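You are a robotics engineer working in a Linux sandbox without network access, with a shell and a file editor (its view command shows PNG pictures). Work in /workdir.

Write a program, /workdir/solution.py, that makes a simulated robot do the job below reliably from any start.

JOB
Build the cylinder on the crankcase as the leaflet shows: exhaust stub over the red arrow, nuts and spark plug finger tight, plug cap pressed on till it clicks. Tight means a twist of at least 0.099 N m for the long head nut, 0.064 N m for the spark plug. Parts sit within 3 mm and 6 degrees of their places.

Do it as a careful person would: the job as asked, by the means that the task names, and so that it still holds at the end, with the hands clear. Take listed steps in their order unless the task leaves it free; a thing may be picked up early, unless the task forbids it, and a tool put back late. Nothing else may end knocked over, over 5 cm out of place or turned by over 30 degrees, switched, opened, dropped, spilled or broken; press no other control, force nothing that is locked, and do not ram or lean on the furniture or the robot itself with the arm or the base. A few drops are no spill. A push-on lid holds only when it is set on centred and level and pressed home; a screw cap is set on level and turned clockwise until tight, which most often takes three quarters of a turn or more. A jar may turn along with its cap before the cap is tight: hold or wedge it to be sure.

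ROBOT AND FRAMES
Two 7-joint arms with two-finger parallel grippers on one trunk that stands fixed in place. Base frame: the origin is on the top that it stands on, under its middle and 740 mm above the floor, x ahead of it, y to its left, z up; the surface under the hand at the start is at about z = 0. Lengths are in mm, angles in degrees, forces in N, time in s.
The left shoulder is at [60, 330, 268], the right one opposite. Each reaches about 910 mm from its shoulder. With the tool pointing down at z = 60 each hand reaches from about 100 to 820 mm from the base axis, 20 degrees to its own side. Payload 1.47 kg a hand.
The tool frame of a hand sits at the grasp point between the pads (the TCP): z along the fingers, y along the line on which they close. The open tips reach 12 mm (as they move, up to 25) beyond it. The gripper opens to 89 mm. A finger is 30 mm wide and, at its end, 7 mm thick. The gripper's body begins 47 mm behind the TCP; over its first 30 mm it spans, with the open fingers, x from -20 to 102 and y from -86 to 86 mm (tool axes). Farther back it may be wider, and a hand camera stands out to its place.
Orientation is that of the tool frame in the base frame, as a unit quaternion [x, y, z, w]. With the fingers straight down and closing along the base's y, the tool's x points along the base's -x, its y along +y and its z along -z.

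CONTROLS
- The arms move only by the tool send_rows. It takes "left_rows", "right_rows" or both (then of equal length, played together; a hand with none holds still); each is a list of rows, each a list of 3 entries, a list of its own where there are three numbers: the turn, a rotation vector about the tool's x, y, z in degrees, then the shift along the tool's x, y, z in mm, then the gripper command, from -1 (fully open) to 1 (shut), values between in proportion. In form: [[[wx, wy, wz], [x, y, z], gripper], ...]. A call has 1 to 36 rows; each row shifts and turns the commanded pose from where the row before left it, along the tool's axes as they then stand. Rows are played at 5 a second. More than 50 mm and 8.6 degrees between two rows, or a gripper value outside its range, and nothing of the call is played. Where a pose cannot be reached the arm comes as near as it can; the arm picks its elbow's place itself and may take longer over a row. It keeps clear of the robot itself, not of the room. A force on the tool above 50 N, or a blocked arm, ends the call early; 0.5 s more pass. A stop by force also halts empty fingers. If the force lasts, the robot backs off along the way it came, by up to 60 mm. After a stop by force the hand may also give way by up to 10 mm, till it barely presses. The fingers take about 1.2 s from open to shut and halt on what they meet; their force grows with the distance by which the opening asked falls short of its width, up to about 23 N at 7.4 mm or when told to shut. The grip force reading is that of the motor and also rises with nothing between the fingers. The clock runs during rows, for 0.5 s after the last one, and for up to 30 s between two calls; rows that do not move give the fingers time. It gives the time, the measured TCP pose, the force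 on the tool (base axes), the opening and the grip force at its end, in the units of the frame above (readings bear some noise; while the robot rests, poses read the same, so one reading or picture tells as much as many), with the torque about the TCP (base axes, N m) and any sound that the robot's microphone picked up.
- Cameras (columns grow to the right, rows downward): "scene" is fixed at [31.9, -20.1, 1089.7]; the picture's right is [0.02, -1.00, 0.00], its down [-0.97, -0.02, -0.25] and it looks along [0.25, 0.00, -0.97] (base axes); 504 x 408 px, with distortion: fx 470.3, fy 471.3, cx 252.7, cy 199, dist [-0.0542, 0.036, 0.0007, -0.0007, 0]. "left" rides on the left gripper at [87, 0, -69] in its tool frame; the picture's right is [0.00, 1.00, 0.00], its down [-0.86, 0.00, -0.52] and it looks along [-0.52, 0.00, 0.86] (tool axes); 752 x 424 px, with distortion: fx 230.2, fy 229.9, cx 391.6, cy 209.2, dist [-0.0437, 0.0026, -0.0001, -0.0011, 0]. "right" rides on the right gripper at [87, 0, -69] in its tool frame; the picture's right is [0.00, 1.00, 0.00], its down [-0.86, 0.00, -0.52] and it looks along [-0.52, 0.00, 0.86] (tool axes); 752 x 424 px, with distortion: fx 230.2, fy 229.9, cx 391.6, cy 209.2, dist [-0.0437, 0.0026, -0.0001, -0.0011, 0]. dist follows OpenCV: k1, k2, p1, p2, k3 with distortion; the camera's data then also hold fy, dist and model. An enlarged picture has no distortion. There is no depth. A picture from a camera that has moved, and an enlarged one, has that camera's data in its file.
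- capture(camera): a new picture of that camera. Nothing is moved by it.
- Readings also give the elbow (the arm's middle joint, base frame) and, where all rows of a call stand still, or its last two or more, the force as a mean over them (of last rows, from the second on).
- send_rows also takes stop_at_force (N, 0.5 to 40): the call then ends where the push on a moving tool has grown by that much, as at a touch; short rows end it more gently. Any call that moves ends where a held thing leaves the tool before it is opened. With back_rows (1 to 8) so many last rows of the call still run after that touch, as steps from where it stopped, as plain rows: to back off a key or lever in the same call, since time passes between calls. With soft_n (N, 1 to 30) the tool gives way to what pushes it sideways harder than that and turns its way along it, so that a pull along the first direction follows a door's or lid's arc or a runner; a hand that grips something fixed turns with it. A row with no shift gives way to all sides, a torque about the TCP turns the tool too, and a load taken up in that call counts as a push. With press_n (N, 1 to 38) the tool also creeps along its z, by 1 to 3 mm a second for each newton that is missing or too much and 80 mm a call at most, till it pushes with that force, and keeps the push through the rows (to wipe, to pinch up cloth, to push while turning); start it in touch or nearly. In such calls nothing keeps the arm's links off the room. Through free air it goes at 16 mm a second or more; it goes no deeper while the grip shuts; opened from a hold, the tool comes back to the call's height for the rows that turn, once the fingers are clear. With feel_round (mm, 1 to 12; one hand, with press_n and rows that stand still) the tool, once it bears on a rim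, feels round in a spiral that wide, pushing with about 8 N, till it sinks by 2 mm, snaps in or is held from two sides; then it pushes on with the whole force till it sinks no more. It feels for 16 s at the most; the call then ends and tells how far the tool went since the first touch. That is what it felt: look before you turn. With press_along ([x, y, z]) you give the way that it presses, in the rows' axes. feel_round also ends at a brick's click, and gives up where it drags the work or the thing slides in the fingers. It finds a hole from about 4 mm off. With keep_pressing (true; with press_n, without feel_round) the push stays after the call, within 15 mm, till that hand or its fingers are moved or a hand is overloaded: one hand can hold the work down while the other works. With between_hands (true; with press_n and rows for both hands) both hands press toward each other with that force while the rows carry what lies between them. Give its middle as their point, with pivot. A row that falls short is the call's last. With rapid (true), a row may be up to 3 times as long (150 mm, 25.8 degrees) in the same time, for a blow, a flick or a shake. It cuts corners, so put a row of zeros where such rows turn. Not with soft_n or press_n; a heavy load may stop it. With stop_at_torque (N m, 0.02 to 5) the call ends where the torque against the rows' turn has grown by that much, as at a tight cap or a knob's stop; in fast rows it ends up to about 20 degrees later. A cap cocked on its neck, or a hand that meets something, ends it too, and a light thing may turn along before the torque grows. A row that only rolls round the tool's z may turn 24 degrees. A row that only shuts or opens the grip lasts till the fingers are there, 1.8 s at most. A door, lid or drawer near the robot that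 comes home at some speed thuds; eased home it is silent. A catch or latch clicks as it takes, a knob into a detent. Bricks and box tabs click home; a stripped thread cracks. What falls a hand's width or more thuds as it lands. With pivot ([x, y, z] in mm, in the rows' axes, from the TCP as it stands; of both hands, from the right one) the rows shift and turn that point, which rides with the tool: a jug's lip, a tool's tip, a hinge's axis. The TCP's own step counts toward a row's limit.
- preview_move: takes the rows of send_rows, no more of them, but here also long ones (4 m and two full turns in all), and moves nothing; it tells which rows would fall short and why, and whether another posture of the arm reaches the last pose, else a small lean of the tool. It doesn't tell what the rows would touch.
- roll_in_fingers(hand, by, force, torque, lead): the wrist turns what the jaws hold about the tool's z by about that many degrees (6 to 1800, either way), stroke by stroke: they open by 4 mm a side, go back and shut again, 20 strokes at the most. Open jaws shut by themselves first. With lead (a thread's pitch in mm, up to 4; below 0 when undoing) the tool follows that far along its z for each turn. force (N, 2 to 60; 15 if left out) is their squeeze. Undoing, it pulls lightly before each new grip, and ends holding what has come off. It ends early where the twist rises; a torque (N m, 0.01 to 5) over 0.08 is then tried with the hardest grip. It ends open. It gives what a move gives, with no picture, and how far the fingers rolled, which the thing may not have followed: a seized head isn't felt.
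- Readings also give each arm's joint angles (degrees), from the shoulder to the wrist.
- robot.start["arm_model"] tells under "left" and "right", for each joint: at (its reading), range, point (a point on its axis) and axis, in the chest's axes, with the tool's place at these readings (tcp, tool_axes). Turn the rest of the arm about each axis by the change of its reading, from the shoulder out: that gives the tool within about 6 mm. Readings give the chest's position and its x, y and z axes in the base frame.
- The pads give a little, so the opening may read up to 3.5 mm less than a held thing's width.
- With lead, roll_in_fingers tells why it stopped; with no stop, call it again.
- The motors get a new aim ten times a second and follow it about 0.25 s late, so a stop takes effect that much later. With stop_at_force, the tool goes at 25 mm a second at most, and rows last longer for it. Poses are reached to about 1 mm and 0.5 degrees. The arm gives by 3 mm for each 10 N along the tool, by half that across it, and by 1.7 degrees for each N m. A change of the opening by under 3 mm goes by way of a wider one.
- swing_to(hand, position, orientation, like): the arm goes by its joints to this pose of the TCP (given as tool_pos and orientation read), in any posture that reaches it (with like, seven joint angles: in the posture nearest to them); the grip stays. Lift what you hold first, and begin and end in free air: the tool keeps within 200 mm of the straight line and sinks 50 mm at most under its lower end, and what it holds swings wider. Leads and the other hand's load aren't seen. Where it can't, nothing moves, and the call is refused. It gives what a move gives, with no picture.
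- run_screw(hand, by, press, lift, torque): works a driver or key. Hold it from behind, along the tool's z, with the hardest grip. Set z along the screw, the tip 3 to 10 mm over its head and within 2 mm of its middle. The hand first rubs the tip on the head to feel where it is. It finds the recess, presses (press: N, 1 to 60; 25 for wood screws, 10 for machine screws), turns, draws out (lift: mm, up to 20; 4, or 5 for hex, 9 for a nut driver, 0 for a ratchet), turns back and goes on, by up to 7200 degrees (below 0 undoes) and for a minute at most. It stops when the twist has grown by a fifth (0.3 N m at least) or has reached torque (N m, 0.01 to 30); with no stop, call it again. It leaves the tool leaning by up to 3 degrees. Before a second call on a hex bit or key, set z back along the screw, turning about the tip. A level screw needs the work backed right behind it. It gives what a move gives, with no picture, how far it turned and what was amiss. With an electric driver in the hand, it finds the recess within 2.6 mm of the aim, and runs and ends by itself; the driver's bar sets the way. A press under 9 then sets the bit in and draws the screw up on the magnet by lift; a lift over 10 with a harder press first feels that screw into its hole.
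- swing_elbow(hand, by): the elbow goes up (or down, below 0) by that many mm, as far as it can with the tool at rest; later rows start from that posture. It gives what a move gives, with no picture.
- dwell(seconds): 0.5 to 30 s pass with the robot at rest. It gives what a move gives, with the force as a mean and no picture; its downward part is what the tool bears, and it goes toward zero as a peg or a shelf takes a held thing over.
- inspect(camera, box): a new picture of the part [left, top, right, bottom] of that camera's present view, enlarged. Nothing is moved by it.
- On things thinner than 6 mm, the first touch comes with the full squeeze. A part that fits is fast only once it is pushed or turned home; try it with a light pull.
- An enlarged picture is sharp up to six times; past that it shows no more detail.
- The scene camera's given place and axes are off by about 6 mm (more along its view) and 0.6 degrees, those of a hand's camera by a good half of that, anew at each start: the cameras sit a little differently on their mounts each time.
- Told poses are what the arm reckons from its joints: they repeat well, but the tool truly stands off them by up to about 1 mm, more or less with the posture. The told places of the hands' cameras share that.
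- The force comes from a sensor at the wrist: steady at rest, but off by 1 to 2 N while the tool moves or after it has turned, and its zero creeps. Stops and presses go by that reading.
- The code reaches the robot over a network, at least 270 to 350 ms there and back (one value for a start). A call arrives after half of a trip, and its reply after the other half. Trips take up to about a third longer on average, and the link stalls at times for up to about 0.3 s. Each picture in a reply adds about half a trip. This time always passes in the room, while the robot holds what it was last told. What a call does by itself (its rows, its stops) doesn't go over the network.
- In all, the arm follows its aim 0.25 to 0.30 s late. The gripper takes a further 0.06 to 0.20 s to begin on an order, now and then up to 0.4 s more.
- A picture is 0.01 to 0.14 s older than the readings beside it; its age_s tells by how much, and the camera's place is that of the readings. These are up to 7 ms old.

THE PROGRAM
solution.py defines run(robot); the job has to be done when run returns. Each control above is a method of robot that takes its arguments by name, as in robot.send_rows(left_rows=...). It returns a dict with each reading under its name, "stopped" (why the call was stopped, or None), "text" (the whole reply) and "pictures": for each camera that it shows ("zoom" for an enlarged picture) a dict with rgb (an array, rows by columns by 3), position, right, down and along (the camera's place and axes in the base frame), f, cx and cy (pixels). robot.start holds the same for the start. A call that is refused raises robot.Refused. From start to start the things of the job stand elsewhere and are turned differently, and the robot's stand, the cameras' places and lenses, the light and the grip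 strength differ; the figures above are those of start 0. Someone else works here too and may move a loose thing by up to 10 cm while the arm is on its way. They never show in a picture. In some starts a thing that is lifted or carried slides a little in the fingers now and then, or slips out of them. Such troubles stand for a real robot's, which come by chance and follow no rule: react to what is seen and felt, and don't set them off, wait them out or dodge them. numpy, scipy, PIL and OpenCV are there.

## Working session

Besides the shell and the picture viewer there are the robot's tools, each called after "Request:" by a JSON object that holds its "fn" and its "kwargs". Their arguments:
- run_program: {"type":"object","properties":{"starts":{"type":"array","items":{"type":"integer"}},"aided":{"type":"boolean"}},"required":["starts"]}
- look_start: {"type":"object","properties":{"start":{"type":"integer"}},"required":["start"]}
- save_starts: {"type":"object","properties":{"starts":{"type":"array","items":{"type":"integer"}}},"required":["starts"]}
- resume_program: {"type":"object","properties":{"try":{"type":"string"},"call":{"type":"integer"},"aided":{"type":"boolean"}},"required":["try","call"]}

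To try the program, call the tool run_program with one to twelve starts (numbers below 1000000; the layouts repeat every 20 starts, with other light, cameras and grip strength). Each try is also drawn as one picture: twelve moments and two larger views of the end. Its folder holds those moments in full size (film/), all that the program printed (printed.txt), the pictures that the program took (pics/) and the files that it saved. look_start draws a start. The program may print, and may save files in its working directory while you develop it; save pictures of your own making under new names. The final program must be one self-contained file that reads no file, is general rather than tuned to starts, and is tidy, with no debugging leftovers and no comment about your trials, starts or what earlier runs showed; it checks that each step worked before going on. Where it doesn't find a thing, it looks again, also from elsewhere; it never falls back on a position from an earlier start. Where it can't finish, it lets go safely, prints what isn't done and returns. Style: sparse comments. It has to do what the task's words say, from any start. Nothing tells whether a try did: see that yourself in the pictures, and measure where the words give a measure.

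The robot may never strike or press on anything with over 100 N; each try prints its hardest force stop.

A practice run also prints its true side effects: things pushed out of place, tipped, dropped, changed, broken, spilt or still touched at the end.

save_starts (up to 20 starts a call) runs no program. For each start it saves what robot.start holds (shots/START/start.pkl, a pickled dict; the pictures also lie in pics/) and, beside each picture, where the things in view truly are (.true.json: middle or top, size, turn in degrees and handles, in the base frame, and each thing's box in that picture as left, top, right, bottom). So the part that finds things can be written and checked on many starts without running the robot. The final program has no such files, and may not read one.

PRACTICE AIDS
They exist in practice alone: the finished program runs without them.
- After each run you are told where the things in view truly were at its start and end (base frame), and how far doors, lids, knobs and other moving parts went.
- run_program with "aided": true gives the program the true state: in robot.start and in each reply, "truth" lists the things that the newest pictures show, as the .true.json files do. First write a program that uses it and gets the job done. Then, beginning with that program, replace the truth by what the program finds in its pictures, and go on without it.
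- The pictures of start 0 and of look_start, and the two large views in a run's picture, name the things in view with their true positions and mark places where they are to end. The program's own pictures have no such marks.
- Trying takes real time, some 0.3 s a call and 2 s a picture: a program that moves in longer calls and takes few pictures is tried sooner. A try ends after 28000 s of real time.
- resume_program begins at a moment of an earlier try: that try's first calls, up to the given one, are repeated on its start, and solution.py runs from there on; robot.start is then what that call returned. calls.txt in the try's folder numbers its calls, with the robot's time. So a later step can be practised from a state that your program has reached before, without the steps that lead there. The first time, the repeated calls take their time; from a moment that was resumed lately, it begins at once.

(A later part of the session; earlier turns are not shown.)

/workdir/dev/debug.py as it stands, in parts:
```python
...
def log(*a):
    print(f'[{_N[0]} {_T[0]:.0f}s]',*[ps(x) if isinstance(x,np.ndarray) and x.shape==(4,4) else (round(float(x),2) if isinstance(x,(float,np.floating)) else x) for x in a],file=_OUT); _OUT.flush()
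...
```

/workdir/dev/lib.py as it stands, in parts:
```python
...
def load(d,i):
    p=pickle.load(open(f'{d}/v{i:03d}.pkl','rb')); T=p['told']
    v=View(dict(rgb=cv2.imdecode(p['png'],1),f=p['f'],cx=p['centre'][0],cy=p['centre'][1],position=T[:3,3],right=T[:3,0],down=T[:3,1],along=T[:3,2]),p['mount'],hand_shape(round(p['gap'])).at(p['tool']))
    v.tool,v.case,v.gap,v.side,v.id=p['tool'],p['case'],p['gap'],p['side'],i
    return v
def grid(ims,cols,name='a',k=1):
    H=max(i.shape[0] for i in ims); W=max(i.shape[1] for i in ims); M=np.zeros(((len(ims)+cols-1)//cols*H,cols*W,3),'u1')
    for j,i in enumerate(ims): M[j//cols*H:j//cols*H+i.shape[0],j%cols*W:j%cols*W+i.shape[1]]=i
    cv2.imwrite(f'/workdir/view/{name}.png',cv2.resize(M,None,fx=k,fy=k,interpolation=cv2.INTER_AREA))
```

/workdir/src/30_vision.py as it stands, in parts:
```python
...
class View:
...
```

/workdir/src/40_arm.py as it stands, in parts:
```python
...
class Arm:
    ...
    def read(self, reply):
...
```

View /workdir/view/a.png

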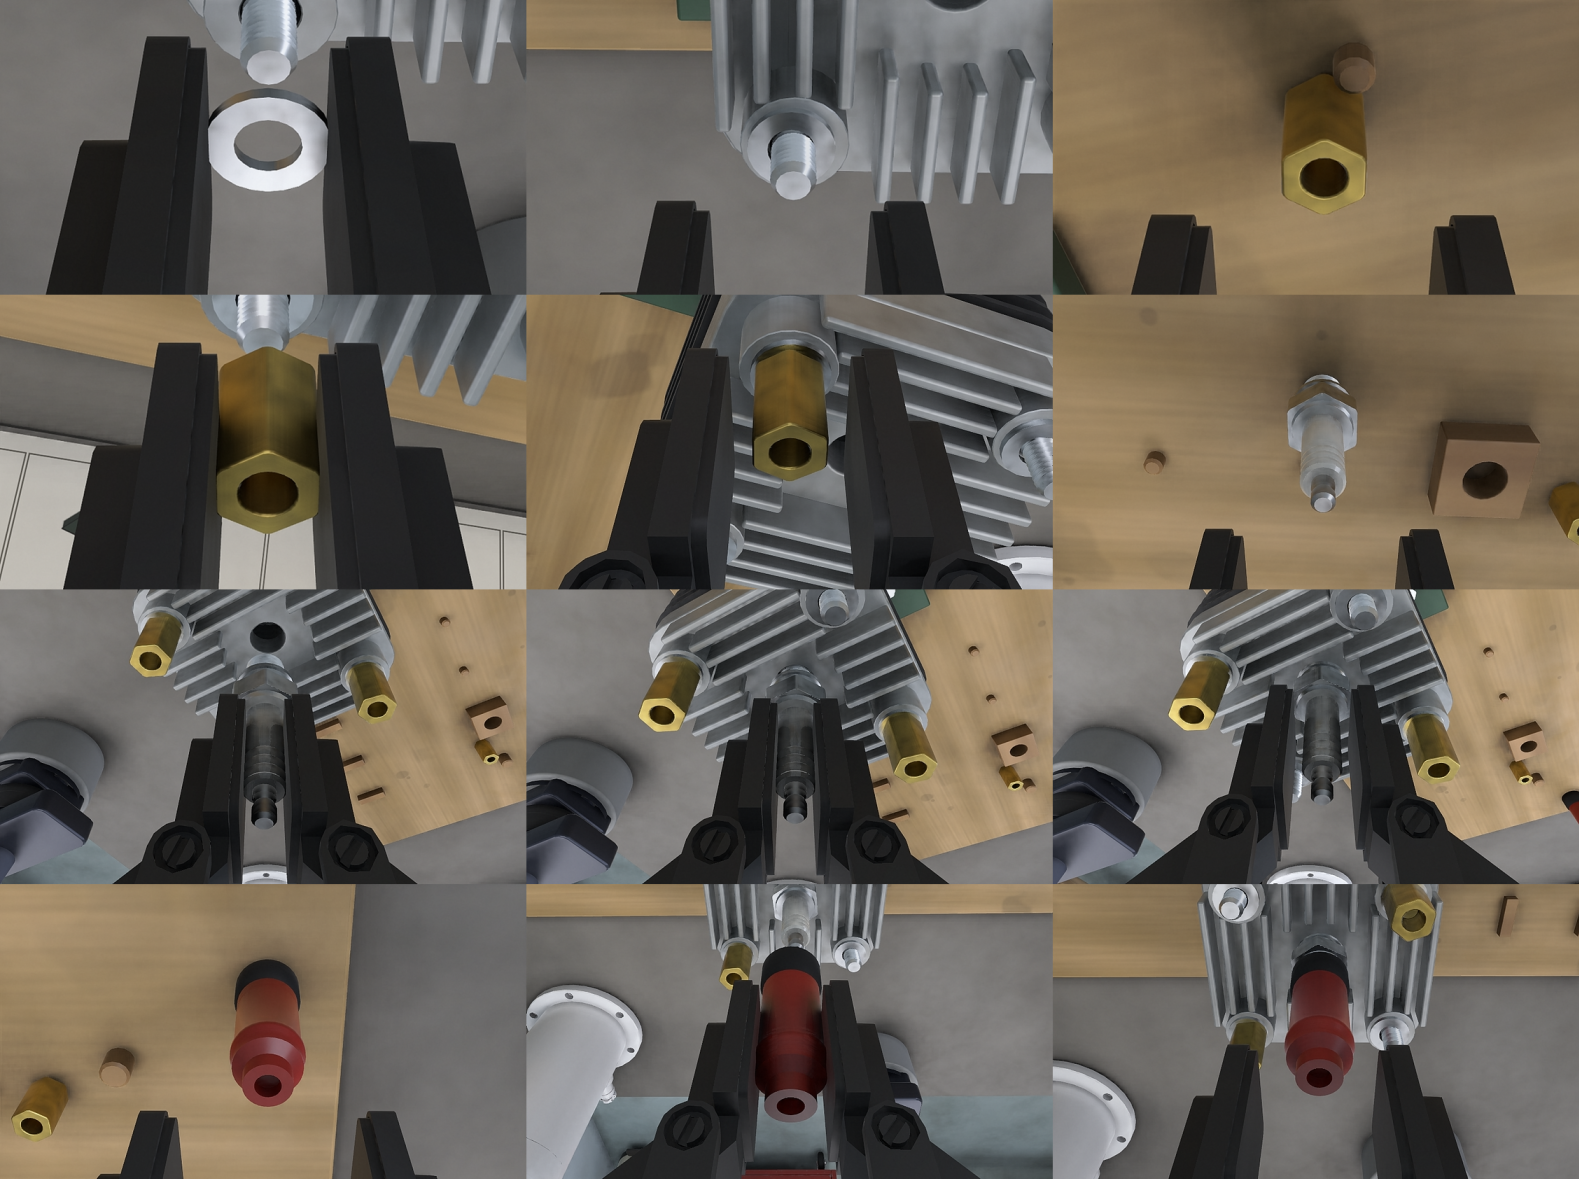

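```bash
cd /workdir && python3 - <<'E'
exec(open('dev/lib.py').read())
for s in range(20):
    S=pickle.load(open(f'shots/{s}/start.pkl','rb'))
    print(s,*[np.array(S[a+k]).round().astype(int) for a in('left','right') for k in('_tool_pos','_joint angles')],S['chest position'])
ims=[]
for s in (7,9,16,17):
    L=pickle.load(open(f'runs/006_start{s}/log.pkl','rb'))
    ims+=[L['survey_'+a]['rgb'][::-1,::-1,::-1] for a in('left','right')]
grid(ims,2)
E
```

```text
0 [514  32 306] [   5   15   33   88   -8   80 -141] [ 428 -281  361] [  88  -46  -51  113  -34   98 -138] [0.0, 0.1, 268.0]
1 [386  64 314] [  39  -11    0  115    0   76 -141] [ 458 -361  296] [-70 -29  53 121  23  79 155] [-0.0, -0.1, 267.9]
2 [320  25 382] [  32  -15   15  106    4   88 -134] [ 441 -460  372] [-70 -20  41 108  13  88 149] [-0.3, 0.1, 268.0]
3 [348 179 363] [  62  -33  -24  122  -13   89 -138] [382 -84 293] [  44  -14   -6  121   -2   73 -141] [-0.2, 0.1, 268.1]
4 [361 151 382] [  61  -26  -22  114  -10   90 -139] [ 354 -168  378] [  64  -30  -25  117  -12   91 -138] [0.0, 0.0, 268.2]
5 [385  71 339] [  47  -12   -7  112   -2   81 -140] [ 370 -278  378] [  76  -47  -39  119  -28  100 -138] [0.0, -0.0, 268.1]
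6 [362 150 344] [  62  -27  -23  121  -11   84 -138] [ 329 -213  376] [  63  -40  -25  123  -16   94 -138] [-0.0, 0.1, 267.8]
7 [372 123 367] [  51  -20  -14  114   -5   86 -142] [ 367 -136  358] [  59  -24  -21  117   -8   85 -140] [-0.0, 0.1, 268.0]
8 [317  50 378] [  40  -18    6  111    2   88 -134] [ 381 -263  323] [  72  -44  -41  127  -28   90 -139] [-0.1, 0.1, 268.1]
9 [383  80 323] [  47  -14   -8  116   -2   78 -140] [ 375 -271  296] [  71  -47  -42  132  -30   87 -139] [0.1, -0.2, 268.1]
10 [378 102 301] [  38  -17   -2  122   -1   75 -144] [ 373 -273  347] [  73  -46  -40  124  -28   94 -139] [-0.0, -0.1, 268.0]
11 [371 128 333] [  59  -23  -21  120   -8   81 -139] [ 342 -191  337] [  61  -36  -25  128  -14   86 -138] [0.0, -0.0, 268.2]
12 [316  49 367] [  40  -19    6  113    2   86 -134] [ 426 -462  373] [-72 -24  41 110  15  89 146] [-0.1, -0.0, 268.2]
13 [378 102 343] [  49  -17  -12  115   -4   82 -141] [ 343 -189  394] [  63  -34  -24  116  -13   95 -138] [0.0, -0.1, 267.9]
14 [455  84 388] [  28   -1    4   92    0   89 -148] [ 321 -224  368] [  62  -43  -24  126  -16   94 -138] [-0.0, 0.0, 268.0]
15 [385  73 392] [  33  -11    5  102    1   89 -142] [ 420 -279  375] [  89  -46  -50  111  -34  101 -138] [0.2, -0.1, 268.0]
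16 [378 102 318] [  38  -17   -2  120   -1   77 -144] [ 398 -236  313] [  76  -39  -44  126  -26   85 -139] [0.1, 0.0, 268.0]
17 [366 137 310] [  60  -25  -22  126   -9   78 -139] [ 412 -210  296] [  80  -34  -48  125  -25   80 -138] [0.1, 0.0, 268.1]
18 [348 179 395] [  52  -29  -17  115   -8   93 -143] [ 368 -134  331] [  61  -24  -23  122   -9   81 -138] [-0.1, 0.1, 268.0]
19 [462  27 292] [  26    5   12  101   -1   74 -142] [ 402 -445  317] [-63 -29  35 124  16  81 146] [-0.0, 0.0, 268.1]
```

View /workdir/view/a.png

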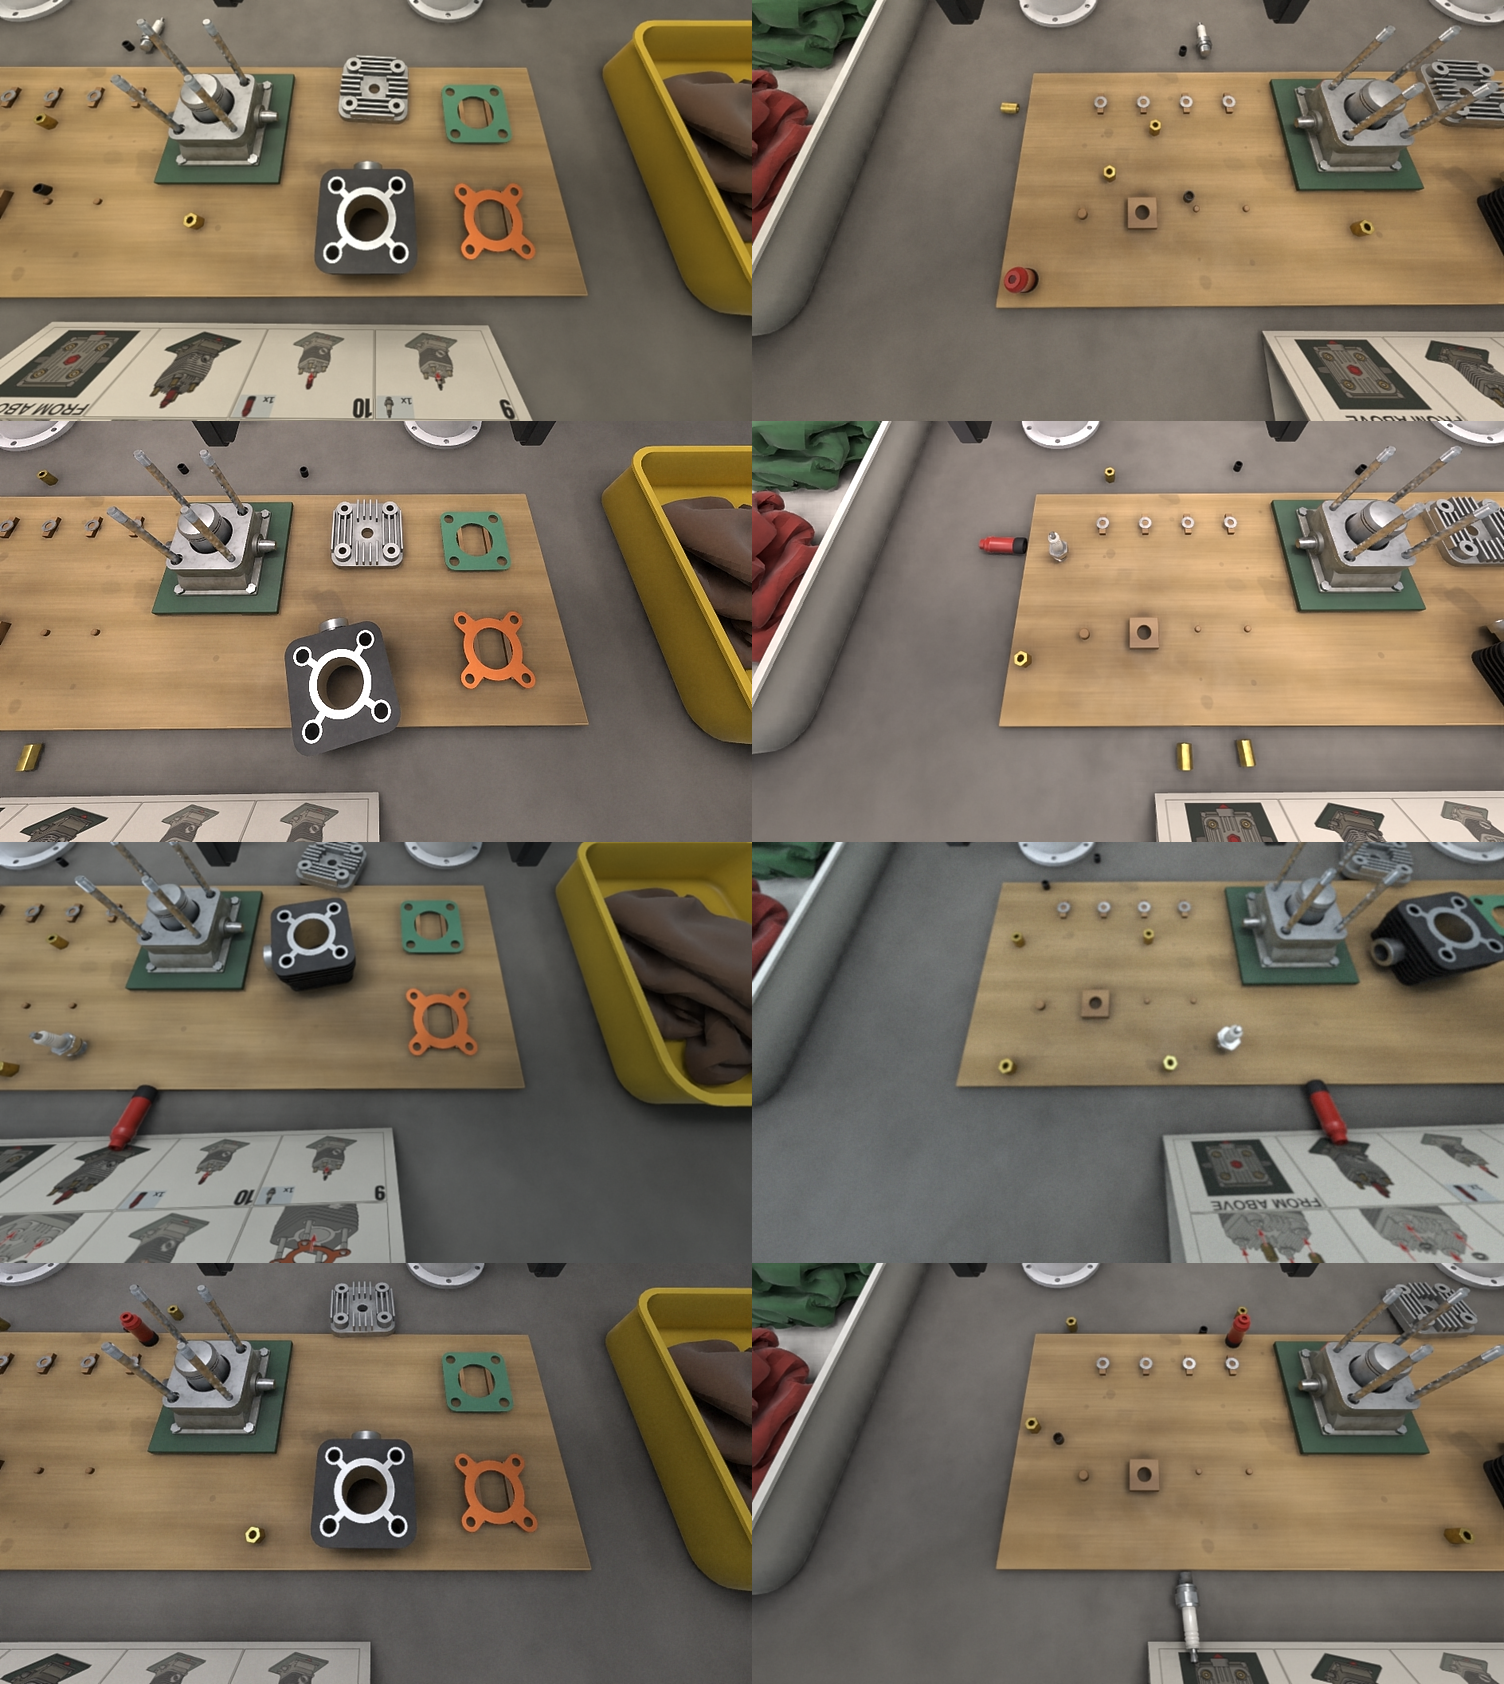

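```bash
cd /workdir
cat > dev/t5.py <<'E'
exec(open('/workdir/dev/lib.py').read())
def ramp(v,a,b): return np.clip((v-a)/(b-a),0,1)
def gain(rgb):
    r,g,b=(rgb+1).reshape(-1,3).T
    wood=(b<0.75*r)&(b>0.45*g)&(g>0.65*r)&(g<r)
    return np.array([150,118,78])/np.median(rgb.reshape(-1,3)[wood],0)
ims=[]
for s in (7,9,16,17):
  L=pickle.load(open(f'runs/006_start{s}/log.pkl','rb'))
  for a in ('left','right'):
    v=View(L['survey_'+a]); k=gain(v.rgb); print(s,a,k)
    im=cv2.GaussianBlur(v.rgb*k.astype('f4'),(0,0),0.8); r,g,b=(im+3).transpose(2,0,1)
    red=ramp(g/r,.55,.42)*ramp(b/g,.68,.8)*ramp(r,30,50)
    copper=ramp(g/r,.68,.6)*ramp(b/g,.75,.65)*ramp(r,70,110)
    brass=ramp(b/r-(g/r-.79)*1.5,.43,.33)*ramp(g/r,1.1,1.0)*ramp(g/r,.55,.65)*ramp(b/g,.85,.7)*ramp(r,25,45)
    green=ramp(g/r,1.1,1.25)*ramp(g,20,35)
    dark=ramp(r,55,35)
    grey=ramp(b/r,.65,.8)*ramp(g/r,1.25,1.1)
    med=cv2.medianBlur(np.uint8(b.clip(0,255)),41)+1.
    pale=grey*ramp(b/med,1.15,1.5)
    o=red[...,None]*[0,0,255]+copper[...,None]*[0,128,255]+brass[...,None]*[0,255,255]+green[...,None]*[0,200,0]+dark[...,None]*[255,0,0]+pale[...,None]*[255,255,255]
    ims.append(np.uint8((o+.25*im[...,::-1]).clip(0,255))[::-1,::-1])
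grid(ims,2)
E
python3 dev/t5.py
```

```text
7 left [0.94 0.91 0.91]
7 right [0.91 0.89 0.85]
9 left [0.9  0.89 0.82]
9 right [0.77 0.74 0.68]
16 left [1.13 1.03 0.91]
16 right [1.01 0.91 0.8 ]
17 left [1.09 1.04 0.94]
17 right [0.99 0.94 0.87]
```

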